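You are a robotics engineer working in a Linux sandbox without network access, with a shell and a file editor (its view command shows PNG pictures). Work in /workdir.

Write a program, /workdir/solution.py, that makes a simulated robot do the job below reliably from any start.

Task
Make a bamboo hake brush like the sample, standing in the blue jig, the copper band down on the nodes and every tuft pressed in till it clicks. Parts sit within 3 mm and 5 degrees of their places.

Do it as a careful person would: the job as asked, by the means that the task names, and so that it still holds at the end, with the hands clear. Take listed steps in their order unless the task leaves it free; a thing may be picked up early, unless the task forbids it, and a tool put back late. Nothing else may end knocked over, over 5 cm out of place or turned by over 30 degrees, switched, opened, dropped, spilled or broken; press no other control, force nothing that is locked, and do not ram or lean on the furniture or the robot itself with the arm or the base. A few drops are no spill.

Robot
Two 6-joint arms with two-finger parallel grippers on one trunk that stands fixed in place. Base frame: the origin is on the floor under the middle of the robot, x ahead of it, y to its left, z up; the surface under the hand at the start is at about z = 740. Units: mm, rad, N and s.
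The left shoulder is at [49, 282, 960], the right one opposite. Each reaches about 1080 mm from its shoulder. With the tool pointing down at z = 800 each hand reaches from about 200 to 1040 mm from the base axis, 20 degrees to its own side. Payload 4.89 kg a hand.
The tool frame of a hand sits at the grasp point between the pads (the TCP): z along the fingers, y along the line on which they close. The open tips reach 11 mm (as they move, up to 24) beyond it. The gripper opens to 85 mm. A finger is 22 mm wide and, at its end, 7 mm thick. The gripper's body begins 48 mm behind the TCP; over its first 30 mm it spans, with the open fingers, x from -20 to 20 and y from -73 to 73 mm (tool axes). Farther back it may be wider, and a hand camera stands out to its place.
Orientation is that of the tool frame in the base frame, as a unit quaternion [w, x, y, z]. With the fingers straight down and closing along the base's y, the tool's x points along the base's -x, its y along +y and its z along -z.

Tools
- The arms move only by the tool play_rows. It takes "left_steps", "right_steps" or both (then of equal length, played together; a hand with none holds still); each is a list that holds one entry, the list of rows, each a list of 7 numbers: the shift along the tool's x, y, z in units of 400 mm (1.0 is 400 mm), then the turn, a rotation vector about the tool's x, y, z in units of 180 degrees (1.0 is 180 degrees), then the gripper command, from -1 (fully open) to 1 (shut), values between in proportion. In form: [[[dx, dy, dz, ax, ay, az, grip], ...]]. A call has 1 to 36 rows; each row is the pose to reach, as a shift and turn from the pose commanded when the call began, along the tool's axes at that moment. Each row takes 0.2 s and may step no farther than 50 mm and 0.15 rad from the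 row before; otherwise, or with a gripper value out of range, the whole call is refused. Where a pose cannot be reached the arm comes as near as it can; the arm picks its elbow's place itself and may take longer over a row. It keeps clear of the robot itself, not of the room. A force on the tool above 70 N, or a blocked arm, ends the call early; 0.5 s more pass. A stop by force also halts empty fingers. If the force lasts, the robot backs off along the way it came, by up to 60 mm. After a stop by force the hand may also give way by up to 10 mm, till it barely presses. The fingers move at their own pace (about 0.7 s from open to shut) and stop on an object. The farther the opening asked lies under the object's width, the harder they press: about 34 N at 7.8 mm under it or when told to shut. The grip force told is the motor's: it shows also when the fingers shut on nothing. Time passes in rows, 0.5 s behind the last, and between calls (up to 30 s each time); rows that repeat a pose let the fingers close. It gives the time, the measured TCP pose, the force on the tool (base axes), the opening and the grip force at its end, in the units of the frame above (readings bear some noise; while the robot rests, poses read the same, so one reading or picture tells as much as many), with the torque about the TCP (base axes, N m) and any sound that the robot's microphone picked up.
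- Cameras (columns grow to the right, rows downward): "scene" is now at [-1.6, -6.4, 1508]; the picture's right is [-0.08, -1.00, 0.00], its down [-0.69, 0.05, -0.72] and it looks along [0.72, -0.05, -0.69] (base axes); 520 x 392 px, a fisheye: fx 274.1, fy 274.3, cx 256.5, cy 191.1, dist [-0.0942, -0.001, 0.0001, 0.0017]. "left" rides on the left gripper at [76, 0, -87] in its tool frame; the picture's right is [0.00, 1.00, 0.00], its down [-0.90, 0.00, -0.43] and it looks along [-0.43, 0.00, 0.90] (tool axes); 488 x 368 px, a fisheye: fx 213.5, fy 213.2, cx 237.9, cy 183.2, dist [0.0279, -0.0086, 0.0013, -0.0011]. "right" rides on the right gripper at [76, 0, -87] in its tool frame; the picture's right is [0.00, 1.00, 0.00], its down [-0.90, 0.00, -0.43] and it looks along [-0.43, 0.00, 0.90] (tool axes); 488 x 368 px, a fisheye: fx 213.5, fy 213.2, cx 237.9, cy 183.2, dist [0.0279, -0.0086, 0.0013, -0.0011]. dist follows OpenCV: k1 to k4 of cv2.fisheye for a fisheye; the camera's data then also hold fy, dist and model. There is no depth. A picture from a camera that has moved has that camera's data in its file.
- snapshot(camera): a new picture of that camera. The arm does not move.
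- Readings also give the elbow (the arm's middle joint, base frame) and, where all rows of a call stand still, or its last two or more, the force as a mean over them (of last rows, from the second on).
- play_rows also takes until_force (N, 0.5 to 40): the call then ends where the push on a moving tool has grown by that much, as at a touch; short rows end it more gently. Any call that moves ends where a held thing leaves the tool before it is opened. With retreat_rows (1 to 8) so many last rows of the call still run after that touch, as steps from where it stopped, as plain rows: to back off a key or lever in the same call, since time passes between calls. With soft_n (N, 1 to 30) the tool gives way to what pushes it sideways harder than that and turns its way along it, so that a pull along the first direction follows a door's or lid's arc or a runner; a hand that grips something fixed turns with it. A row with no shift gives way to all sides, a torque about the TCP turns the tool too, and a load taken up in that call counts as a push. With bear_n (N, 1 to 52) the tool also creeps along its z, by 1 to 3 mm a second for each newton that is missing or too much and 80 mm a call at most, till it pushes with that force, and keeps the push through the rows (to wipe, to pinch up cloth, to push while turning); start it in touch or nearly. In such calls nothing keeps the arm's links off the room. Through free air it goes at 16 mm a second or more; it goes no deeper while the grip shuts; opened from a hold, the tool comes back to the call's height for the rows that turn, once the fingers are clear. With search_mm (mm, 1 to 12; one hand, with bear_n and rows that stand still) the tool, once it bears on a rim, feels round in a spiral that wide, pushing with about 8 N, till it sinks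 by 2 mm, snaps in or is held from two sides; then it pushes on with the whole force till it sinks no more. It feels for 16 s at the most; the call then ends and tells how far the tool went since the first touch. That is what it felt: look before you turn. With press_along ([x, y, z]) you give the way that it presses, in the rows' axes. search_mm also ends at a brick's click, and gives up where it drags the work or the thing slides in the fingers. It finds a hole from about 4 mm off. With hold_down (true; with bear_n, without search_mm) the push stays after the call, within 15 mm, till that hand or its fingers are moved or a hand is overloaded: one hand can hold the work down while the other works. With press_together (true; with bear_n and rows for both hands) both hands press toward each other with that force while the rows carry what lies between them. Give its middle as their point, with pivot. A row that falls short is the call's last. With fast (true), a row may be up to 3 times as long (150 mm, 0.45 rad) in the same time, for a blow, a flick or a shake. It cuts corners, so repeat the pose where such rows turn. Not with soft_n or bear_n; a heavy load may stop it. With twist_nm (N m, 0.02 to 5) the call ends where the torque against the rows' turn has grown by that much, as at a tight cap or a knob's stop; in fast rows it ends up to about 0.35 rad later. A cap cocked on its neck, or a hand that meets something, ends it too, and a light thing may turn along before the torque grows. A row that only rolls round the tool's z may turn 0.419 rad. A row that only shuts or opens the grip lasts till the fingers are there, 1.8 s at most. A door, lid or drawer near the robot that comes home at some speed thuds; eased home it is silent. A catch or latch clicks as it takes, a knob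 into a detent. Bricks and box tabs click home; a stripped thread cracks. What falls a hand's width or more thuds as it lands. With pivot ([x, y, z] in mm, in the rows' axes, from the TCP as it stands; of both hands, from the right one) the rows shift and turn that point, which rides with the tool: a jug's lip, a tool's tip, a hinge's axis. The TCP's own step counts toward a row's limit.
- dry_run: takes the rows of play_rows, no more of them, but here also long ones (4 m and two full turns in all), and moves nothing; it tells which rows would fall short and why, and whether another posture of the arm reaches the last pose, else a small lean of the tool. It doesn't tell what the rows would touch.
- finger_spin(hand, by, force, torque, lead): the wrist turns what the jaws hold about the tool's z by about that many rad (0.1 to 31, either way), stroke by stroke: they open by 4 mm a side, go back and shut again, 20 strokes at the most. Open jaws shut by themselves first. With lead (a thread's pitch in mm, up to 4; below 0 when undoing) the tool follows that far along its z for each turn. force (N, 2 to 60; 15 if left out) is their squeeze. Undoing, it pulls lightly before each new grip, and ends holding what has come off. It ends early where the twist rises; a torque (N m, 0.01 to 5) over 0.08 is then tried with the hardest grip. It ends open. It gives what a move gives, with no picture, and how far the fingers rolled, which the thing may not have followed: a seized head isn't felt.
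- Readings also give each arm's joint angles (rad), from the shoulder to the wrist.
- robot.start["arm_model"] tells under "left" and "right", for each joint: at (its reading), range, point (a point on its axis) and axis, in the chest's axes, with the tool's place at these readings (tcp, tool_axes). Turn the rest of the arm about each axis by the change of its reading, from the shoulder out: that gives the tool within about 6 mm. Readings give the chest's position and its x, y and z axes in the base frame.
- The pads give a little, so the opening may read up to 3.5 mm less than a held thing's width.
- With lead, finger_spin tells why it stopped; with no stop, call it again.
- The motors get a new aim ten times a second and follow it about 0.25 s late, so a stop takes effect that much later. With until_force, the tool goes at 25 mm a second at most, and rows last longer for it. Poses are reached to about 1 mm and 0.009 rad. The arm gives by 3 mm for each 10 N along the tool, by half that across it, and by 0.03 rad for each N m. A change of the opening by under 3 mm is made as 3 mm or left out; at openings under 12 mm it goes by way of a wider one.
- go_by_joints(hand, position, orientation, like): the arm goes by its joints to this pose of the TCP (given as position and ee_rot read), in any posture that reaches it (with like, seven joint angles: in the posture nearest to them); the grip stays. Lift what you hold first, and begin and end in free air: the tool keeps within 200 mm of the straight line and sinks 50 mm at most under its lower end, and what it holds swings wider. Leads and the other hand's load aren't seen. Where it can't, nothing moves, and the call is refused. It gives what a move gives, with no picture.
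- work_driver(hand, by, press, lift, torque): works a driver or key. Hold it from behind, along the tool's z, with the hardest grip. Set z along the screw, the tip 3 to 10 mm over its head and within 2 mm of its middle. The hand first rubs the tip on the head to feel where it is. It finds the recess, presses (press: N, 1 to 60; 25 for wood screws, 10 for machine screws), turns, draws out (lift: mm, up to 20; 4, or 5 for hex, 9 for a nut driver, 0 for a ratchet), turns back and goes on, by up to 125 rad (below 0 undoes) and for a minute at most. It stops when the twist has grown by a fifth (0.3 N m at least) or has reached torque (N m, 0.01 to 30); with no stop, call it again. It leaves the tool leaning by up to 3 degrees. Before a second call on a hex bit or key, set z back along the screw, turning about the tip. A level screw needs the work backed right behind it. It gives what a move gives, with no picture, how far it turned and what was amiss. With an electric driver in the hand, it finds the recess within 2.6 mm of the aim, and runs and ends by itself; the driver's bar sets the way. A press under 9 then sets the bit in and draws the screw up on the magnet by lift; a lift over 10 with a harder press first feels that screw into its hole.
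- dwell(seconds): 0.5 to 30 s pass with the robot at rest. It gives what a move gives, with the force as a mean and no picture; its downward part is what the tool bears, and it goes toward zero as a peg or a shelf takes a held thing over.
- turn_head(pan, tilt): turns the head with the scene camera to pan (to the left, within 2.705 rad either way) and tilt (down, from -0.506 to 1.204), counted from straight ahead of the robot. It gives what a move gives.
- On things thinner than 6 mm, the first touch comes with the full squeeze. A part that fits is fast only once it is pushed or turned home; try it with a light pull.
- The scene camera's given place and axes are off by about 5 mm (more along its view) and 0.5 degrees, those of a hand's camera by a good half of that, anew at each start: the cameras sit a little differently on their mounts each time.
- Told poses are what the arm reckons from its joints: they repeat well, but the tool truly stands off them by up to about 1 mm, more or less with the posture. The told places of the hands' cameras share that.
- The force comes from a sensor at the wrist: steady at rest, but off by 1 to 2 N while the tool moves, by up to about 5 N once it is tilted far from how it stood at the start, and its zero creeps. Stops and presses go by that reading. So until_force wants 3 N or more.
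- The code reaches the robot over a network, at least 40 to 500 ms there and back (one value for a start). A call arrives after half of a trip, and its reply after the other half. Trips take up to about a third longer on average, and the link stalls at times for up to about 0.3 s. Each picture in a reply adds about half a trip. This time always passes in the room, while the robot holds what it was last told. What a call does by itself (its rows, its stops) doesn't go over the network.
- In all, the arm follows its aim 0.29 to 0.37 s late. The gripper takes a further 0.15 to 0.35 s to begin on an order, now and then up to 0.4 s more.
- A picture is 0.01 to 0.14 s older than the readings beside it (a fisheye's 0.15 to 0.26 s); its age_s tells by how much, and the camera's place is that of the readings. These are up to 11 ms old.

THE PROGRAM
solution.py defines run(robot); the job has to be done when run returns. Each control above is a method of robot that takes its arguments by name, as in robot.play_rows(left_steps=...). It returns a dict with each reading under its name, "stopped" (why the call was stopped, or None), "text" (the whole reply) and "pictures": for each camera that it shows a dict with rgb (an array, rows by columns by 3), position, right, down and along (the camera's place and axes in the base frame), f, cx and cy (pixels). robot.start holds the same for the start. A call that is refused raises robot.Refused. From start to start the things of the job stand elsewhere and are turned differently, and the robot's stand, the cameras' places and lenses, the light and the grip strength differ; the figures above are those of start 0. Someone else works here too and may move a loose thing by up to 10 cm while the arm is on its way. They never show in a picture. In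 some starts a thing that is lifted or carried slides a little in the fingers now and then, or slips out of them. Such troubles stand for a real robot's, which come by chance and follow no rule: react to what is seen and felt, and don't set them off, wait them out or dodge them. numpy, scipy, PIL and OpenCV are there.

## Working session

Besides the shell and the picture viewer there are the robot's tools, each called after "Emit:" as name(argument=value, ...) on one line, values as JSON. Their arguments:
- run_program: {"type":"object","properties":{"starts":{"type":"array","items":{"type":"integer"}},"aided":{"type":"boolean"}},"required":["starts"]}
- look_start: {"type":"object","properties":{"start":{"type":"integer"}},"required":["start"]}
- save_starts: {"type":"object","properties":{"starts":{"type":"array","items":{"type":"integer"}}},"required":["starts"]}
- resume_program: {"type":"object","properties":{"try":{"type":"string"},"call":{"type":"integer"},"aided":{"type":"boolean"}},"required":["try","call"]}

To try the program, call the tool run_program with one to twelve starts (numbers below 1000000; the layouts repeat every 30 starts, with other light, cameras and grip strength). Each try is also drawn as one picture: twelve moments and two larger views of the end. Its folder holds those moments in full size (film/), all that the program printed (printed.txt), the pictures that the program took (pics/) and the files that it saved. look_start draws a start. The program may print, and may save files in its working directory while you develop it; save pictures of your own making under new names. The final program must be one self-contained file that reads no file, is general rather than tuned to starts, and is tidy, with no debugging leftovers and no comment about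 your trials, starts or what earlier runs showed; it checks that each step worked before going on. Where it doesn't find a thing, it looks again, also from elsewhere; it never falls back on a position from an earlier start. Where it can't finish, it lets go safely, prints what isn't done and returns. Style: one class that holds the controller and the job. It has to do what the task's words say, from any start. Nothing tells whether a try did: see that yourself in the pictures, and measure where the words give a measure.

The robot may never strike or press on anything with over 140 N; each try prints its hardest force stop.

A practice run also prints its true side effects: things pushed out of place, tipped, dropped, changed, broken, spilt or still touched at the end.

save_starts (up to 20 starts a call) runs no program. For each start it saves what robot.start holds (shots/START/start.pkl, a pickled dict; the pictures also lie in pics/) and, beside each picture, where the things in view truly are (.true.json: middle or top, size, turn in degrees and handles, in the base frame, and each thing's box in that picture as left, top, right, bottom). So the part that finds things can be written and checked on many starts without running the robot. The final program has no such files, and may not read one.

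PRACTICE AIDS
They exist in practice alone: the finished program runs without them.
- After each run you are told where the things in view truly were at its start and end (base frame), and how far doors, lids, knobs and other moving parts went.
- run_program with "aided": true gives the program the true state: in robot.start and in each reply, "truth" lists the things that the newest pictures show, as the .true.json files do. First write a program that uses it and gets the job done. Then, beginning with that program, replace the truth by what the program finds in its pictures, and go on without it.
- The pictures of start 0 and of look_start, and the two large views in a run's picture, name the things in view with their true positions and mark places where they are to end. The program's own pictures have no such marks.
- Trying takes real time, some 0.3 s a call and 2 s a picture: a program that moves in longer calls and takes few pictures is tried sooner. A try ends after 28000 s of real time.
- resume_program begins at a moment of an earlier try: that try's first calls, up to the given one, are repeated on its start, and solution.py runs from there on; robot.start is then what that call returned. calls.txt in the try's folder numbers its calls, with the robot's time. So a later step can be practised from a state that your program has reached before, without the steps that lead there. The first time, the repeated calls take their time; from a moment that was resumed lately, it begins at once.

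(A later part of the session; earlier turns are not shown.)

Emit:
run_program(starts=[3,4,5,6,9,12,14,15,17,20], aided=true)

```text
start 3: the program ran to its end; ended at 668 s after 263 calls; force stops 0; side effects: none; picture: runs/017_start3/film.png
truly, at the start (base frame, mm): walnut butt bar middle [857.0, -31.0, 763.0], turned 88.0 degrees; bamboo pipe middle [660.0, 325.0, 813.0], turned -90.0 degrees; bamboo pipe middle [660.0, 277.0, 813.0], turned -90.0 degrees; bamboo pipe middle [660.0, 229.0, 813.0], turned -90.0 degrees; bamboo pipe middle [660.0, 181.0, 813.0], turned -90.0 degrees; bamboo pipe middle [660.0, 133.0, 813.0], turned -90.0 degrees; copper band middle [777.0, -140.0, 756.0], turned -156.0 degrees; goat hair tuft middle [646.0, -451.0, 773.0], turned 41.0 degrees; goat hair tuft middle [622.0, -345.0, 773.0], turned -63.0 degrees; goat hair tuft middle [660.0, -259.0, 780.0], turned -90.0 degrees; goat hair tuft middle [635.0, -398.0, 773.0], turned 149.0 degrees; goat hair tuft middle [615.0, -96.0, 773.0], turned -81.0 degrees; bamboo sample brush middle [820.0, -320.0, 835.0], turned -90.0 degrees; iron brush jig middle [700.0, -15.0, 762.0], turned -90.0 degrees; brush parts board middle [700.0, -15.0, 758.0], turned -90.0 degrees
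truly, at the end (base frame, mm): walnut butt bar middle [700.0, -15.0, 777.0], turned 90.0 degrees; bamboo pipe middle [700.0, 2.0, 827.0], turned -90.0 degrees; bamboo pipe middle [700.0, 18.0, 827.0], turned 66.0 degrees; bamboo pipe middle [700.0, -15.0, 827.0], turned -90.0 degrees; bamboo pipe middle [700.0, -31.0, 827.0], turned -90.0 degrees; bamboo pipe middle [700.0, -48.0, 827.0], turned -88.0 degrees; copper band middle [700.0, -15.0, 846.0], turned -90.0 degrees; goat hair tuft middle [700.0, -47.0, 903.0], turned 44.0 degrees; goat hair tuft middle [700.0, -15.0, 903.0], turned -63.0 degrees; goat hair tuft middle [700.0, 1.0, 903.0], turned -90.0 degrees; goat hair tuft middle [701.0, -31.0, 903.0], turned 149.0 degrees; goat hair tuft middle [700.0, 18.0, 903.0], turned -77.0 degrees; yellow painting smock middle [739.0, 582.0, 772.0], its own corners (two of the hem, then the upper outer ends) [[734.0, 661.0, 741.0], [744.0, 589.0, 741.0], [641.0, 533.0, 741.0], [816.0, 637.0, 741.0]], the middle of its top edge [717.0, 499.0, 745.0], 20% lying open
Trouble: the part slipped out of the fingers.
Trouble: the pipe is not where it was.
The brush is made.

start 4: the program ran to its end; ended at 497 s after 221 calls; force stops 0; side effects: none; picture: runs/017_start4/film.png
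truly, at the start (base frame, mm): walnut butt bar middle [683.0, 165.0, 763.0], turned -118.0 degrees; bamboo pipe middle [610.0, 325.0, 813.0], turned -90.0 degrees; bamboo pipe middle [610.0, 277.0, 813.0], turned -90.0 degrees; bamboo pipe middle [610.0, 229.0, 813.0], turned -90.0 degrees; bamboo pipe middle [610.0, 181.0, 813.0], turned -90.0 degrees; bamboo pipe middle [610.0, 133.0, 813.0], turned -90.0 degrees; copper band middle [783.0, -8.0, 756.0], turned 46.0 degrees; goat hair tuft middle [606.0, -408.0, 773.0], turned -37.0 degrees; goat hair tuft middle [610.0, -211.0, 780.0], turned -90.0 degrees; goat hair tuft middle [610.0, -259.0, 780.0], turned -90.0 degrees; goat hair tuft middle [610.0, -307.0, 780.0], turned -90.0 degrees; goat hair tuft middle [610.0, -355.0, 780.0], turned -90.0 degrees; bamboo sample brush middle [770.0, -320.0, 835.0], turned -90.0 degrees; iron brush jig middle [650.0, -15.0, 762.0], turned -90.0 degrees; brush parts board middle [650.0, -15.0, 758.0], turned -90.0 degrees; yellow painting smock middle [689.0, 582.0, 772.0], its own corners (two of the hem, then the upper outer ends) [[684.0, 661.0, 741.0], [694.0, 589.0, 741.0], [591.0, 533.0, 741.0], [766.0, 637.0, 741.0]], the middle of its top edge [667.0, 499.0, 745.0], 20% lying open
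truly, at the end (base frame, mm): walnut butt bar middle [650.0, -15.0, 777.0], turned -90.0 degrees; bamboo pipe middle [650.0, 17.0, 827.0], turned -90.0 degrees; bamboo pipe middle [650.0, 1.0, 827.0], turned -90.0 degrees; bamboo pipe middle [650.0, -16.0, 827.0], turned -90.0 degrees; bamboo pipe middle [650.0, -32.0, 827.0], turned -90.0 degrees; bamboo pipe middle [650.0, -48.0, 827.0], turned -95.0 degrees; copper band middle [650.0, -16.0, 846.0], turned 90.0 degrees; goat hair tuft middle [650.0, -48.0, 903.0], turned -43.0 degrees; goat hair tuft middle [650.0, 17.0, 903.0], turned -90.0 degrees; goat hair tuft middle [650.0, 1.0, 903.0], turned -90.0 degrees; goat hair tuft middle [650.0, -16.0, 903.0], turned -90.0 degrees; goat hair tuft middle [650.0, -32.0, 903.0], turned -90.0 degrees; yellow painting smock middle [689.0, 582.0, 772.0], its own corners (two of the hem, then the upper outer ends) [[684.0, 661.0, 741.0], [694.0, 589.0, 741.0], [591.0, 533.0, 741.0], [766.0, 637.0, 741.0]], the middle of its top edge [667.0, 499.0, 745.0], 20% lying open; bamboo sample brush middle [770.0, -320.0, 835.0], turned -90.0 degrees
Trouble: the part slipped out of the fingers.
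Trouble: the part slipped out of the fingers.
The brush is made.

start 5: the program ran to its end; ended at 379 s after 192 calls; force stops 0; side effects: none; picture: runs/017_start5/film.png
truly, at the start (base frame, mm): walnut butt bar middle [858.0, 223.0, 763.0], turned -167.0 degrees; bamboo pipe middle [660.0, 375.0, 813.0], turned -90.0 degrees; bamboo pipe middle [660.0, 327.0, 813.0], turned -90.0 degrees; bamboo pipe middle [660.0, 279.0, 813.0], turned -90.0 degrees; bamboo pipe middle [660.0, 231.0, 813.0], turned -90.0 degrees; bamboo pipe middle [660.0, 183.0, 813.0], turned -90.0 degrees; copper band middle [831.0, -131.0, 756.0], turned -61.0 degrees; goat hair tuft middle [602.0, -38.0, 773.0], turned 154.0 degrees; goat hair tuft middle [656.0, -344.0, 773.0], turned -94.0 degrees; goat hair tuft middle [628.0, -293.0, 773.0], turned -62.0 degrees; goat hair tuft middle [660.0, -257.0, 780.0], turned -90.0 degrees; goat hair tuft middle [647.0, -404.0, 773.0], turned 35.0 degrees; iron brush jig middle [700.0, 35.0, 762.0], turned -90.0 degrees; brush parts board middle [700.0, 35.0, 758.0], turned -90.0 degrees; bamboo sample brush middle [820.0, -270.0, 835.0], turned -90.0 degrees
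truly, at the end (base frame, mm): walnut butt bar middle [701.0, 35.0, 777.0], turned -90.0 degrees; bamboo pipe middle [701.0, 51.0, 827.0], turned -90.0 degrees; bamboo pipe middle [701.0, 35.0, 827.0], turned -90.0 degrees; bamboo pipe middle [600.0, 72.0, 809.0], turned -45.0 degrees; bamboo pipe middle [701.0, 18.0, 827.0], turned -90.0 degrees; bamboo pipe middle [701.0, 2.0, 827.0], turned -90.0 degrees; copper band middle [831.0, -131.0, 756.0], turned -61.0 degrees; goat hair tuft middle [602.0, -38.0, 773.0], turned 154.0 degrees; goat hair tuft middle [656.0, -344.0, 773.0], turned -94.0 degrees; goat hair tuft middle [628.0, -293.0, 773.0], turned -62.0 degrees; goat hair tuft middle [660.0, -257.0, 780.0], turned -90.0 degrees; goat hair tuft middle [647.0, -404.0, 773.0], turned 35.0 degrees
Trouble: the bar has slid in the fingers and needs a new grip.
Trouble: the part slipped out of the fingers.
Trouble: the pipe is not where it was.
Trouble: the pipe is not where it was.
Trouble: the pipe is not where it was.
Trouble: the pipe is not where it was.
Trouble: the pipe is not where it was.
Trouble: the pipe is not where it was.
Trouble: the pipe is not where it was.
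Trouble: the pipe is not where it was.
Not finished: too much has gone wrong. Still to be put in: pipe, band, tuft, tuft, tuft, tuft, tuft.

start 6: the program ran to its end; ended at 767 s after 317 calls; force stops 0; side effects: none; picture: runs/017_start6/film.png
truly, at the start (base frame, mm): walnut butt bar middle [850.0, 8.0, 763.0], turned 34.0 degrees; bamboo pipe middle [660.0, 375.0, 813.0], turned -90.0 degrees; bamboo pipe middle [660.0, 327.0, 813.0], turned -90.0 degrees; bamboo pipe middle [660.0, 279.0, 813.0], turned -90.0 degrees; bamboo pipe middle [660.0, 231.0, 813.0], turned -90.0 degrees; bamboo pipe middle [660.0, 183.0, 813.0], turned -90.0 degrees; copper band middle [834.0, -89.0, 756.0], turned 32.0 degrees; goat hair tuft middle [591.0, 6.0, 773.0], turned -85.0 degrees; goat hair tuft middle [628.0, -32.0, 773.0], turned -44.0 degrees; goat hair tuft middle [595.0, -53.0, 773.0], turned 77.0 degrees; goat hair tuft middle [634.0, -361.0, 756.0], turned -15.0 degrees; goat hair tuft middle [648.0, -404.0, 773.0], turned -17.0 degrees; bamboo sample brush middle [820.0, -270.0, 835.0], turned -90.0 degrees; iron brush jig middle [700.0, 35.0, 762.0], turned -90.0 degrees; brush parts board middle [700.0, 35.0, 758.0], turned -90.0 degrees
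truly, at the end (base frame, mm): walnut butt bar middle [700.0, 34.0, 777.0], turned 90.0 degrees; bamboo pipe middle [699.0, 51.0, 827.0], turned -90.0 degrees; bamboo pipe middle [699.0, 34.0, 827.0], turned -90.0 degrees; bamboo pipe middle [699.0, 67.0, 827.0], turned 60.0 degrees; bamboo pipe middle [699.0, 18.0, 827.0], turned -90.0 degrees; bamboo pipe middle [700.0, 1.0, 827.0], turned -89.0 degrees; copper band middle [700.0, 35.0, 846.0], turned 90.0 degrees; goat hair tuft middle [699.0, 1.0, 903.0], turned -166.0 degrees; goat hair tuft middle [699.0, 67.0, 903.0], turned -29.0 degrees; goat hair tuft middle [699.0, 51.0, 903.0], turned 75.0 degrees; goat hair tuft middle [700.0, 34.0, 903.0], turned 2.0 degrees; goat hair tuft middle [700.0, 18.0, 903.0], turned -15.0 degrees; yellow painting smock middle [739.0, 632.0, 772.0], its own corners (two of the hem, then the upper outer ends) [[734.0, 711.0, 741.0], [744.0, 639.0, 741.0], [641.0, 583.0, 741.0], [816.0, 687.0, 741.0]], the middle of its top edge [717.0, 549.0, 745.0], 20% lying open
Trouble: the bar has slid in the fingers and needs a new grip.
Trouble: the part slipped out of the fingers.
Trouble: the part slipped out of the fingers.
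Trouble: the part slipped out of the fingers.
Trouble: no room to take a tuft.
Trouble: no room to take a tuft.
Trouble: no room to take a tuft.
The brush is made.

start 9: the program ran to its end; ended at 450 s after 201 calls; force stops 0; side effects: none; picture: runs/017_start9/film.png
truly, at the start (base frame, mm): walnut butt bar middle [846.0, 130.0, 763.0], turned 165.0 degrees; bamboo pipe middle [660.0, 275.0, 813.0], turned -90.0 degrees; bamboo pipe middle [660.0, 227.0, 813.0], turned -90.0 degrees; bamboo pipe middle [660.0, 179.0, 813.0], turned -90.0 degrees; bamboo pipe middle [660.0, 131.0, 813.0], turned -90.0 degrees; bamboo pipe middle [660.0, 83.0, 813.0], turned -90.0 degrees; copper band middle [842.0, -96.0, 756.0], turned -86.0 degrees; goat hair tuft middle [568.0, -132.0, 773.0], turned 85.0 degrees; goat hair tuft middle [660.0, -261.0, 780.0], turned -90.0 degrees; goat hair tuft middle [647.0, -176.0, 773.0], turned 54.0 degrees; goat hair tuft middle [635.0, -435.0, 773.0], turned 1.0 degrees; goat hair tuft middle [660.0, -405.0, 780.0], turned -90.0 degrees; iron brush jig middle [700.0, -65.0, 762.0], turned -90.0 degrees; brush parts board middle [700.0, -65.0, 758.0], turned -90.0 degrees; bamboo sample brush middle [820.0, -370.0, 835.0], turned -90.0 degrees
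truly, at the end (base frame, mm): walnut butt bar middle [701.0, -65.0, 777.0], turned 90.0 degrees; bamboo pipe middle [701.0, -48.0, 827.0], turned -90.0 degrees; bamboo pipe middle [701.0, -65.0, 827.0], turned -90.0 degrees; bamboo pipe middle [700.0, -81.0, 827.0], turned -90.0 degrees; bamboo pipe middle [700.0, -97.0, 827.0], turned -90.0 degrees; bamboo pipe middle [645.0, -137.0, 763.0], turned -179.0 degrees; copper band middle [842.0, -96.0, 756.0], turned -86.0 degrees; goat hair tuft middle [559.0, -239.0, 773.0], turned 61.0 degrees; goat hair tuft middle [599.0, -309.0, 756.0], turned 173.0 degrees; goat hair tuft middle [635.0, -435.0, 773.0], turned 1.0 degrees; goat hair tuft middle [660.0, -405.0, 780.0], turned -90.0 degrees; yellow painting smock middle [739.0, 532.0, 772.0], its own corners (two of the hem, then the upper outer ends) [[734.0, 611.0, 741.0], [744.0, 539.0, 741.0], [641.0, 483.0, 741.0], [816.0, 587.0, 741.0]], the middle of its top edge [717.0, 449.0, 745.0], 20% lying open
Trouble: the part slipped out of the fingers.
Trouble: the part slipped out of the fingers.
Trouble: the part slipped out of the fingers.
Trouble: the part slipped out of the fingers.
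Trouble: no room to take a pipe.
Trouble: no room to take a pipe.
Trouble: no room to take a pipe.
Trouble: no room to take a pipe.
Trouble: no room to take a pipe.
Trouble: no room to take a pipe.
Trouble: no room to take a pipe.
Not finished: too much has gone wrong. Still to be put in: pipe, band, tuft, tuft, tuft, tuft, tuft.

start 12: the program ran to its end; ended at 502 s after 222 calls; force stops 0; side effects: none; picture: runs/017_start12/film.png
truly, at the start (base frame, mm): walnut butt bar middle [787.0, -95.0, 763.0], turned 24.0 degrees; bamboo pipe middle [610.0, 375.0, 813.0], turned -90.0 degrees; bamboo pipe middle [610.0, 327.0, 813.0], turned -90.0 degrees; bamboo pipe middle [610.0, 279.0, 813.0], turned -90.0 degrees; bamboo pipe middle [610.0, 231.0, 813.0], turned -90.0 degrees; bamboo pipe middle [610.0, 183.0, 813.0], turned -90.0 degrees; copper band middle [814.0, 44.0, 756.0], turned 108.0 degrees; goat hair tuft middle [569.0, -15.0, 773.0], turned -106.0 degrees; goat hair tuft middle [601.0, -56.0, 756.0], turned -167.0 degrees; goat hair tuft middle [570.0, -48.0, 773.0], turned 51.0 degrees; goat hair tuft middle [531.0, -4.0, 773.0], turned 124.0 degrees; goat hair tuft middle [580.0, -289.0, 773.0], turned 115.0 degrees; bamboo sample brush middle [770.0, -270.0, 835.0], turned -90.0 degrees; iron brush jig middle [650.0, 35.0, 762.0], turned -90.0 degrees; brush parts board middle [650.0, 35.0, 758.0], turned -90.0 degrees
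truly, at the end (base frame, mm): walnut butt bar middle [650.0, 35.0, 777.0], turned 90.0 degrees; bamboo pipe middle [650.0, 68.0, 827.0], turned -90.0 degrees; bamboo pipe middle [650.0, 52.0, 827.0], turned -91.0 degrees; bamboo pipe middle [650.0, 35.0, 827.0], turned -92.0 degrees; bamboo pipe middle [651.0, 19.0, 827.0], turned -91.0 degrees; bamboo pipe middle [651.0, 2.0, 827.0], turned -91.0 degrees; copper band middle [650.0, 35.0, 846.0], turned 90.0 degrees; goat hair tuft middle [650.0, 52.0, 903.0], turned -37.0 degrees; goat hair tuft middle [650.0, 19.0, 903.0], turned -135.0 degrees; goat hair tuft middle [650.0, 35.0, 903.0], turned 48.0 degrees; goat hair tuft middle [650.0, 68.0, 903.0], turned -176.0 degrees; goat hair tuft middle [651.0, 2.0, 903.0], turned 114.0 degrees; yellow painting smock middle [689.0, 632.0, 772.0], its own corners (two of the hem, then the upper outer ends) [[684.0, 711.0, 741.0], [694.0, 639.0, 741.0], [591.0, 583.0, 741.0], [766.0, 687.0, 741.0]], the middle of its top edge [667.0, 549.0, 745.0], 20% lying open
Trouble: the part slipped out of the fingers.
The brush is made.

start 14: the program ran to its end; ended at 609 s after 273 calls; force stops 0; side effects: none; picture: runs/017_start14/film.png
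truly, at the start (base frame, mm): walnut butt bar middle [777.0, -3.0, 763.0], turned -10.0 degrees; bamboo pipe middle [610.0, 325.0, 813.0], turned -90.0 degrees; bamboo pipe middle [610.0, 277.0, 813.0], turned -90.0 degrees; bamboo pipe middle [610.0, 229.0, 813.0], turned -90.0 degrees; bamboo pipe middle [610.0, 181.0, 813.0], turned -90.0 degrees; bamboo pipe middle [610.0, 133.0, 813.0], turned -90.0 degrees; copper band middle [681.0, -209.0, 756.0], turned 33.0 degrees; goat hair tuft middle [556.0, -41.0, 773.0], turned 170.0 degrees; goat hair tuft middle [513.0, -56.0, 773.0], turned -166.0 degrees; goat hair tuft middle [610.0, -259.0, 780.0], turned -90.0 degrees; goat hair tuft middle [561.0, -104.0, 773.0], turned -60.0 degrees; goat hair tuft middle [592.0, -402.0, 773.0], turned 88.0 degrees; bamboo sample brush middle [770.0, -320.0, 835.0], turned -90.0 degrees; iron brush jig middle [650.0, -15.0, 762.0], turned -90.0 degrees; brush parts board middle [650.0, -15.0, 758.0], turned -90.0 degrees
truly, at the end (base frame, mm): walnut butt bar middle [650.0, -15.0, 777.0], turned -90.0 degrees; bamboo pipe middle [650.0, 2.0, 827.0], turned -90.0 degrees; bamboo pipe middle [650.0, 18.0, 827.0], turned -106.0 degrees; bamboo pipe middle [650.0, -14.0, 827.0], turned -90.0 degrees; bamboo pipe middle [650.0, -31.0, 827.0], turned -90.0 degrees; bamboo pipe middle [650.0, -47.0, 827.0], turned -90.0 degrees; copper band middle [650.0, -14.0, 846.0], turned 90.0 degrees; goat hair tuft middle [650.0, 18.0, 903.0], turned 135.0 degrees; goat hair tuft middle [650.0, -15.0, 903.0], turned 177.0 degrees; goat hair tuft middle [650.0, -31.0, 903.0], turned -68.0 degrees; goat hair tuft middle [650.0, 2.0, 903.0], turned -30.0 degrees; goat hair tuft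 middle [651.0, -47.0, 903.0], turned 87.0 degrees; yellow painting smock middle [689.0, 582.0, 772.0], its own corners (two of the hem, then the upper outer ends) [[684.0, 661.0, 741.0], [694.0, 589.0, 741.0], [591.0, 533.0, 741.0], [766.0, 637.0, 741.0]], the middle of its top edge [667.0, 499.0, 745.0], 20% lying open; bamboo sample brush middle [770.0, -320.0, 835.0], turned -90.0 degrees
Trouble: the part slipped out of the fingers.
Trouble: the part slipped out of the fingers.
Trouble: the part slipped out of the fingers.
Trouble: the part slipped out of the fingers.
The brush is made.

start 15: the program ran to its end; ended at 301 s after 145 calls; force stops 0; side effects: none; picture: runs/017_start15/film.png
truly, at the start (base frame, mm): walnut butt bar middle [802.0, 73.0, 763.0], turned -62.0 degrees; bamboo pipe middle [610.0, 325.0, 813.0], turned -90.0 degrees; bamboo pipe middle [610.0, 277.0, 813.0], turned -90.0 degrees; bamboo pipe middle [610.0, 229.0, 813.0], turned -90.0 degrees; bamboo pipe middle [610.0, 181.0, 813.0], turned -90.0 degrees; bamboo pipe middle [610.0, 133.0, 813.0], turned -90.0 degrees; copper band middle [719.0, -207.0, 756.0], turned 3.0 degrees; goat hair tuft middle [597.0, -393.0, 773.0], turned -44.0 degrees; goat hair tuft middle [579.0, -426.0, 773.0], turned 131.0 degrees; goat hair tuft middle [580.0, -97.0, 773.0], turned -7.0 degrees; goat hair tuft middle [610.0, -307.0, 780.0], turned -90.0 degrees; goat hair tuft middle [610.0, -355.0, 780.0], turned -90.0 degrees; bamboo sample brush middle [770.0, -320.0, 835.0], turned -90.0 degrees; iron brush jig middle [650.0, -15.0, 762.0], turned -90.0 degrees; brush parts board middle [650.0, -15.0, 758.0], turned -90.0 degrees
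truly, at the end (base frame, mm): walnut butt bar middle [650.0, -16.0, 777.0], turned -90.0 degrees; bamboo pipe middle [650.0, 1.0, 827.0], turned -90.0 degrees; bamboo pipe middle [651.0, -16.0, 827.0], turned -90.0 degrees; bamboo pipe middle [651.0, -32.0, 827.0], turned -90.0 degrees; bamboo pipe middle [651.0, -49.0, 827.0], turned -90.0 degrees; bamboo pipe middle [276.0, 18.0, 748.0], turned 154.0 degrees; copper band middle [719.0, -207.0, 756.0], turned 3.0 degrees; goat hair tuft middle [597.0, -393.0, 773.0], turned -44.0 degrees; goat hair tuft middle [579.0, -426.0, 773.0], turned 131.0 degrees; goat hair tuft middle [580.0, -97.0, 773.0], turned -7.0 degrees; goat hair tuft middle [610.0, -307.0, 780.0], turned -90.0 degrees; yellow painting smock middle [689.0, 582.0, 772.0], its own corners (two of the hem, then the upper outer ends) [[684.0, 661.0, 741.0], [694.0, 589.0, 741.0], [591.0, 533.0, 741.0], [766.0, 637.0, 741.0]], the middle of its top edge [667.0, 499.0, 745.0], 20% lying open; bamboo sample brush middle [770.0, -320.0, 835.0], turned -90.0 degrees
Trouble: the part slipped out of the fingers.
Trouble: no room to take a pipe.
Trouble: no room to take a pipe.
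Trouble: no room to take a pipe.
Trouble: no room to take a pipe.
Trouble: no room to take a pipe.
Trouble: no room to take a pipe.
Trouble: no room to take a pipe.
Trouble: no room to take a pipe.
Not finished: too much has gone wrong. Still to be put in: pipe, band, tuft, tuft, tuft, tuft, tuft.

start 17: the program ran to its end; ended at 1248 s after 523 calls; force stops 0; side effects: hake pipe4 on the floor; picture: runs/017_start17/film.png
truly, at the start (base frame, mm): walnut butt bar middle [760.0, -173.0, 763.0], turned 22.0 degrees; bamboo pipe middle [610.0, 225.0, 813.0], turned -90.0 degrees; bamboo pipe middle [610.0, 177.0, 813.0], turned -90.0 degrees; bamboo pipe middle [610.0, 129.0, 813.0], turned -90.0 degrees; bamboo pipe middle [610.0, 81.0, 813.0], turned -90.0 degrees; bamboo pipe middle [610.0, 33.0, 813.0], turned -90.0 degrees; copper band middle [768.0, 10.0, 756.0], turned -173.0 degrees; goat hair tuft middle [577.0, -505.0, 773.0], turned 100.0 degrees; goat hair tuft middle [610.0, -311.0, 780.0], turned -90.0 degrees; goat hair tuft middle [514.0, -165.0, 773.0], turned 119.0 degrees; goat hair tuft middle [611.0, -519.0, 773.0], turned 25.0 degrees; goat hair tuft middle [610.0, -455.0, 780.0], turned -90.0 degrees; bamboo sample brush middle [770.0, -420.0, 835.0], turned -90.0 degrees; iron brush jig middle [650.0, -115.0, 762.0], turned -90.0 degrees; brush parts board middle [650.0, -115.0, 758.0], turned -90.0 degrees
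truly, at the end (base frame, mm): walnut butt bar middle [649.0, -115.0, 777.0], turned 90.0 degrees; bamboo pipe middle [649.0, -115.0, 827.0], turned -90.0 degrees; bamboo pipe middle [664.0, 1.0, 770.0], turned 11.0 degrees; bamboo pipe middle [649.0, -131.0, 827.0], turned -88.0 degrees; bamboo pipe middle [649.0, -148.0, 827.0], turned -90.0 degrees; copper band middle [790.0, -9.0, 756.0], turned -89.0 degrees; goat hair tuft middle [577.0, -505.0, 773.0], turned 100.0 degrees; goat hair tuft middle [610.0, -311.0, 780.0], turned -90.0 degrees; goat hair tuft middle [514.0, -165.0, 773.0], turned 119.0 degrees; goat hair tuft middle [611.0, -519.0, 773.0], turned 25.0 degrees; goat hair tuft middle [610.0, -455.0, 780.0], turned -90.0 degrees; yellow painting smock middle [689.0, 482.0, 772.0], its own corners (two of the hem, then the upper outer ends) [[684.0, 561.0, 741.0], [694.0, 489.0, 741.0], [591.0, 433.0, 741.0], [766.0, 537.0, 741.0]], the middle of its top edge [667.0, 399.0, 745.0], 20% lying open; bamboo sample brush middle [770.0, -420.0, 835.0], turned -90.0 degrees
Trouble: the part slipped out of the fingers.
Trouble: the part slipped out of the fingers.
Trouble: the part slipped out of the fingers.
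Trouble: the pipe is not where it was.
Trouble: the pipe is not where it was.
Trouble: the pipe is not where it was.
Trouble: no room to take a pipe.
Trouble: the pipe is not where it was.
Trouble: the pipe is not where it was.
Trouble: the pipe is not where it was.
Trouble: a part is nowhere to be seen.
Not finished: too much has gone wrong. Still to be put in: pipe, pipe, band, tuft, tuft, tuft, tuft, tuft.

start 20: the program ran to its end; ended at 509 s after 212 calls; force stops 0; side effects: none; picture: runs/017_start20/film.png
truly, at the start (base frame, mm): walnut butt bar middle [870.0, 176.0, 763.0], turned -143.0 degrees; bamboo pipe middle [710.0, 375.0, 813.0], turned -90.0 degrees; bamboo pipe middle [710.0, 327.0, 813.0], turned -90.0 degrees; bamboo pipe middle [710.0, 279.0, 813.0], turned -90.0 degrees; bamboo pipe middle [710.0, 231.0, 813.0], turned -90.0 degrees; bamboo pipe middle [710.0, 183.0, 813.0], turned -90.0 degrees; copper band middle [854.0, -88.0, 756.0], turned -19.0 degrees; goat hair tuft middle [633.0, -18.0, 773.0], turned -119.0 degrees; goat hair tuft middle [619.0, -55.0, 773.0], turned 156.0 degrees; goat hair tuft middle [653.0, -52.0, 773.0], turned -118.0 degrees; goat hair tuft middle [710.0, -257.0, 780.0], turned -90.0 degrees; goat hair tuft middle [703.0, -352.0, 773.0], turned -166.0 degrees; yellow painting smock middle [789.0, 632.0, 772.0], its own corners (two of the hem, then the upper outer ends) [[784.0, 711.0, 741.0], [794.0, 639.0, 741.0], [691.0, 583.0, 741.0], [866.0, 687.0, 741.0]], the middle of its top edge [767.0, 549.0, 745.0], 20% lying open; bamboo sample brush middle [870.0, -270.0, 835.0], turned -90.0 degrees
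truly, at the end (base frame, mm): walnut butt bar middle [749.0, 36.0, 777.0], turned -90.0 degrees; bamboo pipe middle [749.0, 69.0, 827.0], turned -90.0 degrees; bamboo pipe middle [749.0, 52.0, 827.0], turned -89.0 degrees; bamboo pipe middle [749.0, 35.0, 827.0], turned -89.0 degrees; bamboo pipe middle [749.0, 19.0, 827.0], turned -90.0 degrees; bamboo pipe middle [749.0, 3.0, 827.0], turned -90.0 degrees; copper band middle [749.0, 36.0, 846.0], turned -90.0 degrees; goat hair tuft middle [749.0, 69.0, 903.0], turned -119.0 degrees; goat hair tuft middle [749.0, 35.0, 903.0], turned 157.0 degrees; goat hair tuft middle [749.0, 52.0, 903.0], turned -79.0 degrees; goat hair tuft middle [749.0, 19.0, 903.0], turned -90.0 degrees; goat hair tuft middle [749.0, 3.0, 903.0], turned -165.0 degrees
Trouble: the part slipped out of the fingers.
Trouble: the part slipped out of the fingers.
The brush is made.
```

```bash
cd /workdir; for s in 3 4 5 6 9 12 14 15 17 20; do echo "== $s"; grep -E "test drop|SLID|slipped" -B0 runs/017_start$s/log.txt | cut -c1-170; done
```

```text
== 3
 241.8 #98   test drop pipe row 8 of 13 [-19.89 161.42 129.  ]
 248.0 #101     !!SLID pipe [-118.     13.12   51.29] tilt 0 w 0.0 22.6 
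Trouble: the part slipped out of the fingers.
--
 529.2 #210     !!SLID tuft [ 0.47 -0.49 -2.49] tilt 1 w 14.0 28.7 touch
--
 652.3 #258     !!SLID tuft [-0.19 -0.71 -2.4 ] tilt 0 w 14.0 28.7 touch
== 4
 153.2 #66   test drop pipe row 5 of 11 [-39.91 147.99 129.  ]
 156.6 #69     !!SLID pipe [ 42.13 -10.45  64.51] tilt 0 w 0.0 22.2 
Trouble: the part slipped out of the fingers.
--
 201.5 #90   test drop pipe row 7 of 12 [-24.09 116.68 129.  ]
 205.9 #93     !!SLID pipe [-109.66   18.17   51.19] tilt 0 w 0.0 21.8 
Trouble: the part slipped out of the fingers.
--
 372.9 #168     !!SLID tuft [ 0.33  0.09 -1.7 ] tilt 1 w 13.7 26.6 touch
--
 482.8 #216     !!SLID tuft [-0.71 -0.19 -4.  ] tilt 1 w 13.9 26.7 touch
== 5
  93.7 #43     !!SLID bar [-0.35  0.7   3.11] tilt 1 w 23.9 40.5 
  98.0 #44   held 16 SLID shift [-0.79  0.17  3.92] turn [-0.   -0.14  0.  ] w 23.9  | est-true [ 0.4  0.8 -0.8] yaw -90.0 tilt 1
--
  98.0 #45     !!SLID bar [ 0.38 -0.3   2.5 ] tilt 1 w 23.9 40.5 
 101.6 #46   held 17 SLID shift [-0.78 -0.06  3.94] turn [-0.   -2.53  0.  ] w 23.9  | est-true [ 0.1  1.9 -2.3] yaw -90.0 tilt 1
 104.3 #48   held 18 SLID shift [-0.01 -0.1  -0.04] turn [ 0. -0.  0.] w 23.9  | est-true [ 0.4  1.3 -1.7] yaw -90.0 tilt 1
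--
 187.8 #92   test drop pipe row 11 of 13 [ -0.  14. 129.]
 191.9 #95     !!SLID pipe [-31.79  -0.28  46.36] tilt 0 w 0.0 32.9 
Trouble: the part slipped out of the fingers.
== 6
 147.9 #65     !!SLID bar [ 0.22 -0.1   3.7 ] tilt 0 w 24.0 34.1 
 151.7 #66   held 22 SLID shift [-0.12  0.72  2.94] turn [0.   2.32 0.  ] w 24.0  | est-true [-0.9 -1.   0.4] yaw 90.0 tilt 0
 154.6 #68   held 23 SLID shift [-0.06  0.23 -0.01] turn [ 0.   -0.16 -0.  ] w 24.0  | est-true [-1.  -0.4 -0.3] yaw 90.0 tilt 2
--
 158.4 #70   held 24 SLID shift [ 0.08 -0.04  0.02] turn [-0.   -0.08 -0.  ] w 24.0  | est-true [-0.9 -0.9  0.4] yaw 90.0 tilt 2
--
 245.8 #115   test drop pipe row 9 of 13 [-13.3   90.73 129.  ]
 251.6 #118     !!SLID pipe [-69.19   6.72  51.  ] tilt 0 w 0.0 27.9 
Trouble: the part slipped out of the fingers.
--
 424.8 #201   test drop tuft row 12 of 13 [ -0.   11.6 184.5]
--
 429.4 #204     !!SLID tuft [-21.04  -0.17  30.67] tilt 0 w 0.0 27.8 
Trouble: the part slipped out of the fingers.
--
 463.0 #220     !!SLID tuft [ 0.59  0.3  -1.7 ] tilt 1 w 14.0 33.7 touch
--
 510.0 #242     !!SLID tuft [-1.36  0.03  1.8 ] tilt 0 w 14.0 33.8 
--
 544.6 #256   test drop tuft row 5 of 22 [-59.85   7.81  56.9 ]
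 547.8 #259     !!SLID tuft [27.9   0.97 40.4 ] tilt 121 w 0.0 27.4 
Trouble: the part slipped out of the fingers.
--
 753.5 #312     !!SLID tuft [-0.14 -0.12 -2.4 ] tilt 0 w 14.0 34.3 touch
== 9
 106.0 #43     !!SLID bar [ 5.13 49.04 71.17] tilt 0 w 0.0 28.6 
Trouble: the part slipped out of the fingers.
--
 124.9 #54     !!SLID bar [-3.26  8.38 69.79] tilt 0 w 0.0 29.2 
Trouble: the part slipped out of the fingers.
--
 169.1 #77   test drop pipe row 10 of 11 [ -0.  -19.2 124. ]
 173.6 #80     !!SLID pipe [-51.91 -55.96 110.05] tilt 82 w 0.0 30.6 
Trouble: the part slipped out of the fingers.
--
 327.8 #143   test drop tuft row 5 of 11 [-131.77  -67.78   93.5 ]
 331.2 #146     !!SLID tuft [-36.01  -2.6   69.3 ] tilt 0 w 0.0 30.6 
Trouble: the part slipped out of the fingers.
== 12
 370.3 #162   test drop tuft row 11 of 16 [-32.51 -12.96 223.5 ]
--
 375.0 #165     !!SLID tuft [-34.3  -14.7   69.75] tilt 0 w 0.0 35.1 
Trouble: the part slipped out of the fingers.
== 14
 198.9 #88   test drop pipe row 8 of 13 [-19.49 161.4  129.  ]
 203.0 #91     !!SLID pipe [81.34 -8.4  91.89] tilt 89 w 0.0 28.4 
Trouble: the part slipped out of the fingers.
--
 263.8 #116   held 36 SLID shift [-3.33 -0.05  3.29] turn [ 0. -4.  0.] w 12.9  | est-true [ 0.  -1.  -4.4] yaw -106.0 tilt 3
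 266.9 #118   held 37 SLID shift [-0.   -0.05 -0.  ] turn [0.   0.01 0.  ] w 12.9  | est-true [-0.4 -1.2 -3.5] yaw -107.0 tilt 1
--
 322.0 #141   test drop band row 15 of 18 [  3.84 -24.17 169.58]
 327.4 #144     !!SLID band [ 93.84 -28.54 163.58] tilt 0 w 0.0 28.4 
Trouble: the part slipped out of the fingers.
--
 409.4 #182   test drop tuft row 10 of 13 [-31.51   9.99 186.58]
--
 414.2 #185     !!SLID tuft [ 55.93  95.22 163.13] tilt 0 w 0.0 27.9 
Trouble: the part slipped out of the fingers.
--
 497.4 #223   test drop tuft row 10 of 14 [-68.94 -23.12 214.5 ]
--
 502.2 #226     !!SLID tuft [-31.38 -35.3   59.89] tilt 1 w 0.0 28.2 
Trouble: the part slipped out of the fingers.
== 15
 117.0 #54   test drop pipe row 9 of 11 [  0.  -19.2 129. ]
 120.9 #57     !!SLID pipe [216.07 -38.98  59.45] tilt 0 w 0.0 20.7 
Trouble: the part slipped out of the fingers.
== 17
 135.0 #53   test drop pipe row 8 of 11 [ -9.98  22.72 129.  ]
 139.2 #56     !!SLID pipe [215.44 -40.11  64.74] tilt 0 w 0.0 32.3 
--
Trouble: the part slipped out of the fingers.
--
 339.5 #136   test drop pipe row 5 of 13 [-41.13 243.68 129.  ]
 343.1 #139     !!SLID pipe [41.2  -6.53 65.03] tilt 0 w 0.0 32.2 
Trouble: the part slipped out of the fingers.
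--
 390.9 #160   test drop pipe row 10 of 14 [-11.79  93.37 129.  ]
 395.6 #163     !!SLID pipe [-69.38   7.09  51.5 ] tilt 0 w 0.0 32.0 
Trouble: the part slipped out of the fingers.
--
 603.1 #250     !!SLID band [1.36 0.52 0.9 ] tilt 0 w 23.1 40.1 
== 20
 114.6 #44   test drop bar row 9 of 15 [60.03 70.41 83.  ]
 119.0 #47     !!SLID bar [-69.95 -27.76  68.87] tilt 0 w 0.0 31.8 
Trouble: the part slipped out of the fingers.
--
 373.1 #154   test drop tuft row 7 of 17 [-96.6  -87.32 214.5 ]
--
 377.1 #157     !!SLID tuft [-153.88   17.55   60.77] tilt 0 w 0.0 31.6 
Trouble: the part slipped out of the fingers.
--
 484.0 #204     !!SLID tuft [0.53 0.15 1.9 ] tilt 0 w 13.9 39.0 
```

```bash
cd /workdir; export OMP_NUM_THREADS=1 OPENBLAS_NUM_THREADS=1; grep -n "test drop" -A60 runs/017_start5/log.txt | grep -v "^[0-9]*-  *\(tuft\|band\)" | cut -c1-190 | head -50; echo; grep -n "test drop pipe" -A400 runs/017_start9/log.txt | grep -E "CHOOSE|pipe \[|Trouble" | cut -c1-190 | tail -32
```

```text
57: 187.8 #92   test drop pipe row 11 of 13 [ -0.  14. 129.]
58- 191.9 #95     !!SLID pipe [-31.79  -0.28  46.36] tilt 0 w 0.0 32.9 
59-Trouble: the part slipped out of the fingers.
60- 201.1 #99 stock True views [31, 32] cpu 0.5
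62-         pipe [-39. 292.  64.] z[0. 0. 1.] y90.0  | est-true [ 0.9  0.2 -0.1] yaw -90.0 tilt 0
63-         pipe [-40. 340.  64.] z[0. 0. 1.] y90.0  | est-true [-0.1  0.2 -0.1] yaw -90.0 tilt 0
69-         pipe [-17.17  60.3   32.5 ] z[-0.13 -0.99  0.  ] y82.4  | est-true [ 1.1  2.5 -0.6] yaw -11.0 tilt 88
70- 201.1 #99 CHOOSE pipe [-39. 292.  64.] z[0. 0. 1.] y90.0 left head -90 pitch -0 open 28.8 final cpu 0.2
71- 208.0 #101   measure [33] moved [-0.49  0.1   0.  ] [-39.49 292.1   64.  ] z[0. 0. 1.] y90.0  | est-true [ 0.4  0.3 -0.1] yaw -90.0 tilt 0
72- 209.7 #103   measure [33, 34] moved [ 0.07 -0.05  0.  ] [-39.42 292.04  64.  ] z[0. 0. 1.] y90.0  | est-true [ 0.5  0.2 -0.1] yaw -90.0 tilt 0
73- 214.4 #105   picked True w 12.8 40.8  | est-true [ 0.8 -0.1 -0.1] yaw -90.0 tilt 0
74- 217.9 #107   held 35  shift [ 0.03  0.1  -0.01] turn [-0.    0.03  0.  ] w 12.8  | est-true [ 0.5 -0.3  0.4] yaw -90.0 tilt 0
75- 217.9 #107   remeasure 35 bar share 0.77 top [ 0.41 -0.68 42.  ] moved [ 0.27 -0.15  0.  ]  | est-true [ 0.7 -0.4 -0.1] yaw -90.0 tilt 0
76- 223.2 #108     touch 4 True tool [ 0.61 -0.02  0.11] F [-0.1 -0.7  1.5]  | est-true [ 0.2 -0.1  0. ] yaw -90.0 tilt 0
77- 225.7 #110   let go [ 0.85 -0.39 78.11] z[-0.    0.01  1.  ] y90.4  | est-true [ 0.2 -0.1  0. ] yaw -90.0 tilt 0 real 253
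78- 225.7 #110 CHOOSE pipe [-40. 340.  64.] z[0. 0. 1.] y90.0 left head -90 pitch -0 open 28.8 final cpu 0.1
79- 229.5 #112   measure [36] moved [ 0.54 -0.27  0.  ] [-39.46 339.73  64.  ] z[0. 0. 1.] y90.0  | est-true [ 0.4 -0.1 -0.1] yaw -90.0 tilt 0
80- 231.2 #114   measure [36, 37] moved [0.1  0.24 0.  ] [-39.36 339.98  64.  ] z[0. 0. 1.] y90.0  | est-true [ 0.5  0.2 -0.1] yaw -90.0 tilt 0
81- 235.9 #116   picked True w 12.8 40.3  | est-true [ 0.5 -0.1  0. ] yaw -90.0 tilt 0
82- 239.4 #118   held 38  shift [ 0.01  0.02 -0.02] turn [-0.    0.04  0.  ] w 12.8  | est-true [ 0.1 -0.5 -0.3] yaw -90.0 tilt 0
83- 239.4 #118   remeasure 38 bar share 0.75 top [ 0.69 -0.81 42.  ] moved [ 0.28 -0.13  0.  ]  | est-true [ 1.  -0.6 -0.1] yaw -90.0 tilt 0
84- 243.2 #119     touch 4 True tool [ 0.62 -0.37 22.22] F [-0.  -0.8  0.7]  | est-true [ 0.5 -0.   0.1] yaw -90.0 tilt 0
85- 246.8 #120     touch 8 True tool [ 0.02 -0.27  0.22] F [-0.  -0.5  1.6]  | est-true [-0.1  0.1  0.1] yaw -90.0 tilt 0
86- 249.5 #122   let go [ 0.59 15.83 78.22] z[-0.    0.01  1.  ] y90.4  | est-true [-0.1  0.1  0.1] yaw -90.0 tilt 0 real 284
87- 249.5 #122 CHOOSE pipe [-17.17  60.3   32.5 ] z[-0.13 -0.99  0.  ] y82.4 left head -98 pitch -20 open 29.0 to [-100.    70.     6.5] z[-0. -1.  0.] y93.9 head -90 pitch -20 cpu 0.2
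88- 252.5 #124   measure [39] moved [-0.22 -2.78  0.  ] [-17.39  57.51  32.5 ] z[-0.15 -0.99  0.  ] y81.5  | est-true [ 0.8 -0.3 -0.6] yaw -11.0 tilt 88
89- 256.3 #126   measure [39, 40] moved [-0.13  0.27  0.  ] [-17.52  57.79  32.5 ] z[-0.15 -0.99  0.  ] y81.4  | est-true [ 0.7  0.  -0.6] yaw -11.0 tilt 88
90- 261.0 #128   picked True w 12.4 41.0  | est-true [-0.2 -0.1 -0.5] yaw -11.0 tilt 88
91- 263.7 #130   held 41  shift [ 0.    0.02 -0.  ] turn [-0. -0.  0.] w 12.4  | est-true [-0.2 -0.2 -0.8] yaw -2.0 tilt 88
92- 267.1 #131     touch 3 True tool [-99.9   82.49  28.5 ] F [-0.4 -0.3  0.1]  | est-true [-0.6 -0.3 -0.2] yaw -1.0 tilt 89
93- 270.0 #133   let go [-99.77  69.54   6.91] z[ 0.01 -1.    0.  ] y155.7  | est-true [-0.6 -0.3 -0.2] yaw -1.0 tilt 89 real 308
94- 270.0 #133 CHOOSE pipe [-99.77  69.54   6.5 ] z[-0. -1.  0.] y93.9 left head -90 pitch 45 open 29.0 to [-100.   35.   60.] z[ 0. -0.  1.] y90.0 head -90 pitch -45 cpu 0.1
95- 273.1 #135   measure [42] moved [0.98 0.2  0.  ] [-98.79  69.75   6.5 ] z[ 0.01 -1.    0.  ] y94.2  | est-true [ 0.4 -0.1 -0.6] yaw -1.0 tilt 89
96- 277.6 #137   measure [42, 43] moved [0.14 0.09 0.  ] [-98.65  69.84   6.5 ] z[ 0. -1.  0.] y94.0  | est-true [ 0.6 -0.  -0.6] yaw -1.0 tilt 89
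97- 282.3 #139   picked True w 12.8 40.9  | est-true [ 0.1 -0.3 -0.4] yaw -1.0 tilt 89
98- 287.2 #141   held 44  shift [-0.01  0.27 -0.  ] turn [ 0.   -0.01 -0.  ] w 12.8  | est-true [ 0.2 -0.6 -0.1] yaw -47.0 tilt 1
99- 290.6 #142     touch 3 True tool [-99.93  54.89  70.  ] F [-1.2 -0.1 -1.4]  | est-true [ 0.7 -0.7 -0.1] yaw -45.0 tilt 1
100- 293.1 #144   let go [-99.56  35.17  59.99] z[-0.  0.  1.] y90.3  | est-true [ 0.7 -1.7 -0.1] yaw -45.0 tilt 0 real 342
101- 293.1 #144 CHOOSE pipe [-99.56  35.17  60.  ] z[ 0. -0.  1.] y90.0 left head -90 pitch -0 open 28.8 final cpu 0.0
102- 297.2 #146   measure [45] moved [0. 0. 0.] [-99.56  35.17  60.  ] z[ 0. -0.  1.] y90.0  | est-true [ 0.7 -1.7 -0.1] yaw -45.0 tilt 0
103-Trouble: the pipe is not where it was.
104- 303.3 #150 stock True views [46, 47] cpu 0.6
111-         pipe [-99.35  38.47  60.  ] z[0. 0. 1.] y90.0  | est-true [ 0.9  1.6 -0.1] yaw -45.0 tilt 0
112- 303.3 #150 CHOOSE pipe [-99.35  38.47  60.  ] z[0. 0. 1.] y90.0 left head -90 pitch -0 open 28.8 final cpu 0.0
113- 307.8 #152   measure [48] moved [0. 0. 0.] [-99.35  38.47  60.  ] z[0. 0. 1.] y90.0  | est-true [ 0.9  1.6 -0.1] yaw -45.0 tilt 0
114-Trouble: the pipe is not where it was.
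115- 313.8 #156 stock True views [49, 50] cpu 0.8

75-         pipe [-39. 340.  64.] z[0. 0. 1.] y90.0  | est-true [ 2.8  0.1 -0.2] yaw -90.0 tilt 0
76-         pipe [-39. 292.  64.] z[0. 0. 1.] y90.0  | est-true [ 2.5  0.1 -0.2] yaw -90.0 tilt 0
83-         pipe [-39. 244.  64.] z[0. 0. 1.] y90.0  | est-true [ 2.3  0.1 -0.2] yaw -90.0 tilt 0
84-         pipe [-39. 340.  64.] z[0. 0. 1.] y90.0  | est-true [ 2.8  0.1 -0.2] yaw -90.0 tilt 0
85-         pipe [-39. 292.  64.] z[0. 0. 1.] y90.0  | est-true [ 2.5  0.1 -0.2] yaw -90.0 tilt 0
89-         pipe [-40. 196.  64.] z[0. 0. 1.] y90.0  | est-true [ 1.   0.1 -0.2] yaw -90.0 tilt 0
91-         pipe [-67.65 -43.87   6.5 ] z[ 0.38 -0.93  0.  ] y112.4  | est-true [-13.   28.4  -7.7] yaw 177.0 tilt 82
92- 192.2 #87 CHOOSE pipe [-40. 196.  64.] z[0. 0. 1.] y90.0 left head -90 pitch -0 open 28.8 final cpu 0.3
100- 223.0 #99 CHOOSE pipe [-39. 244.  64.] z[0. 0. 1.] y90.0 left head -90 pitch -0 open 28.8 final cpu 0.2
109- 250.1 #111 CHOOSE pipe [-39. 292.  64.] z[0. 0. 1.] y90.0 left head -90 pitch -0 open 28.8 final cpu 0.1
117- 274.8 #122 CHOOSE pipe [-39. 340.  64.] z[0. 0. 1.] y90.0 left head -90 pitch -0 open 28.8 final cpu 0.1
126- 302.4 #134 CHOOSE pipe [-67.65 -43.87   6.5 ] z[ 0.38 -0.93  0.  ] y112.4 right head -68 pitch -35 open 29.0 to [-140.     0.     6.5] z[ 0.71 -0.71 -0.  ] y129.9 head -45 pitch -35 cpu
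129- 311.7 #137 CHOOSE tuft [-132.06  -67.74   24.5 ] z[0. 0. 1.] y90.0 right head 90 pitch -0 open 29.5 to [-140.  -175.    24.5] z[0. 0. 1.] y90.0 head 90 pitch -0 cpu 0.8
135-Trouble: the part slipped out of the fingers.
142-         pipe [-65.43 -44.79   6.5 ] z[-0.45  0.89 -0.  ] y-63.3  | est-true [-10.8  27.4  -7.7] yaw -179.0 tilt 82
144- 339.8 #150 CHOOSE tuft [-130.94  -67.76   24.5 ] z[0. 0. 1.] y90.0 right head 90 pitch -0 open 29.5 to [-140.  -175.    24.5] z[0. 0. 1.] y90.0 head 90 pitch -0 cpu 0.7
151- 364.3 #161 CHOOSE tuft [ -74.36 -125.44    6.8 ] z[-0.84 -0.54  0.  ] y32.3 right head 32 pitch 20 open 29.6 to [-100.  -245.     6.8] z[-0. -1.  0.] y-97.8 head 90 pitch 20 cpu 0.7
158-Trouble: no room to take a pipe.
161-         pipe [-65.43 -44.79   6.5 ] z[-0.45  0.89 -0.  ] y-63.3  | est-true [-10.8  27.4  -7.7] yaw -179.0 tilt 82
167-Trouble: no room to take a pipe.
170-         pipe [-65.43 -44.79   6.5 ] z[-0.45  0.89 -0.  ] y-63.3  | est-true [-10.8  27.4  -7.7] yaw -179.0 tilt 82
176-Trouble: no room to take a pipe.
179-         pipe [-65.43 -44.79   6.5 ] z[-0.45  0.89 -0.  ] y-63.3  | est-true [-10.8  27.4  -7.7] yaw -179.0 tilt 82
185-Trouble: no room to take a pipe.
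188-         pipe [-65.43 -44.79   6.5 ] z[-0.45  0.89 -0.  ] y-63.3  | est-true [-10.8  27.4  -7.7] yaw -179.0 tilt 82
194-Trouble: no room to take a pipe.
196-         pipe [-65.43 -44.79   6.5 ] z[-0.45  0.89 -0.  ] y-63.3  | est-true [-10.8  27.4  -7.7] yaw -179.0 tilt 82
203-         pipe [-65.43 -44.79   6.5 ] z[-0.45  0.89 -0.  ] y-63.3  | est-true [-10.8  27.4  -7.7] yaw -179.0 tilt 82
215-         pipe [-62.43 -58.79   6.5 ] z[-0.34  0.94 -0.  ] y-70.0  | est-true [-7.9 13.4 -7.7] yaw -179.0 tilt 82
217-Trouble: no room to take a pipe.
225-         pipe [-61.43 -63.79   6.5 ] z[-0.33  0.94 -0.  ] y-71.0  | est-true [-6.9  8.4 -7.7] yaw -179.0 tilt 82
226-Trouble: no room to take a pipe.
```

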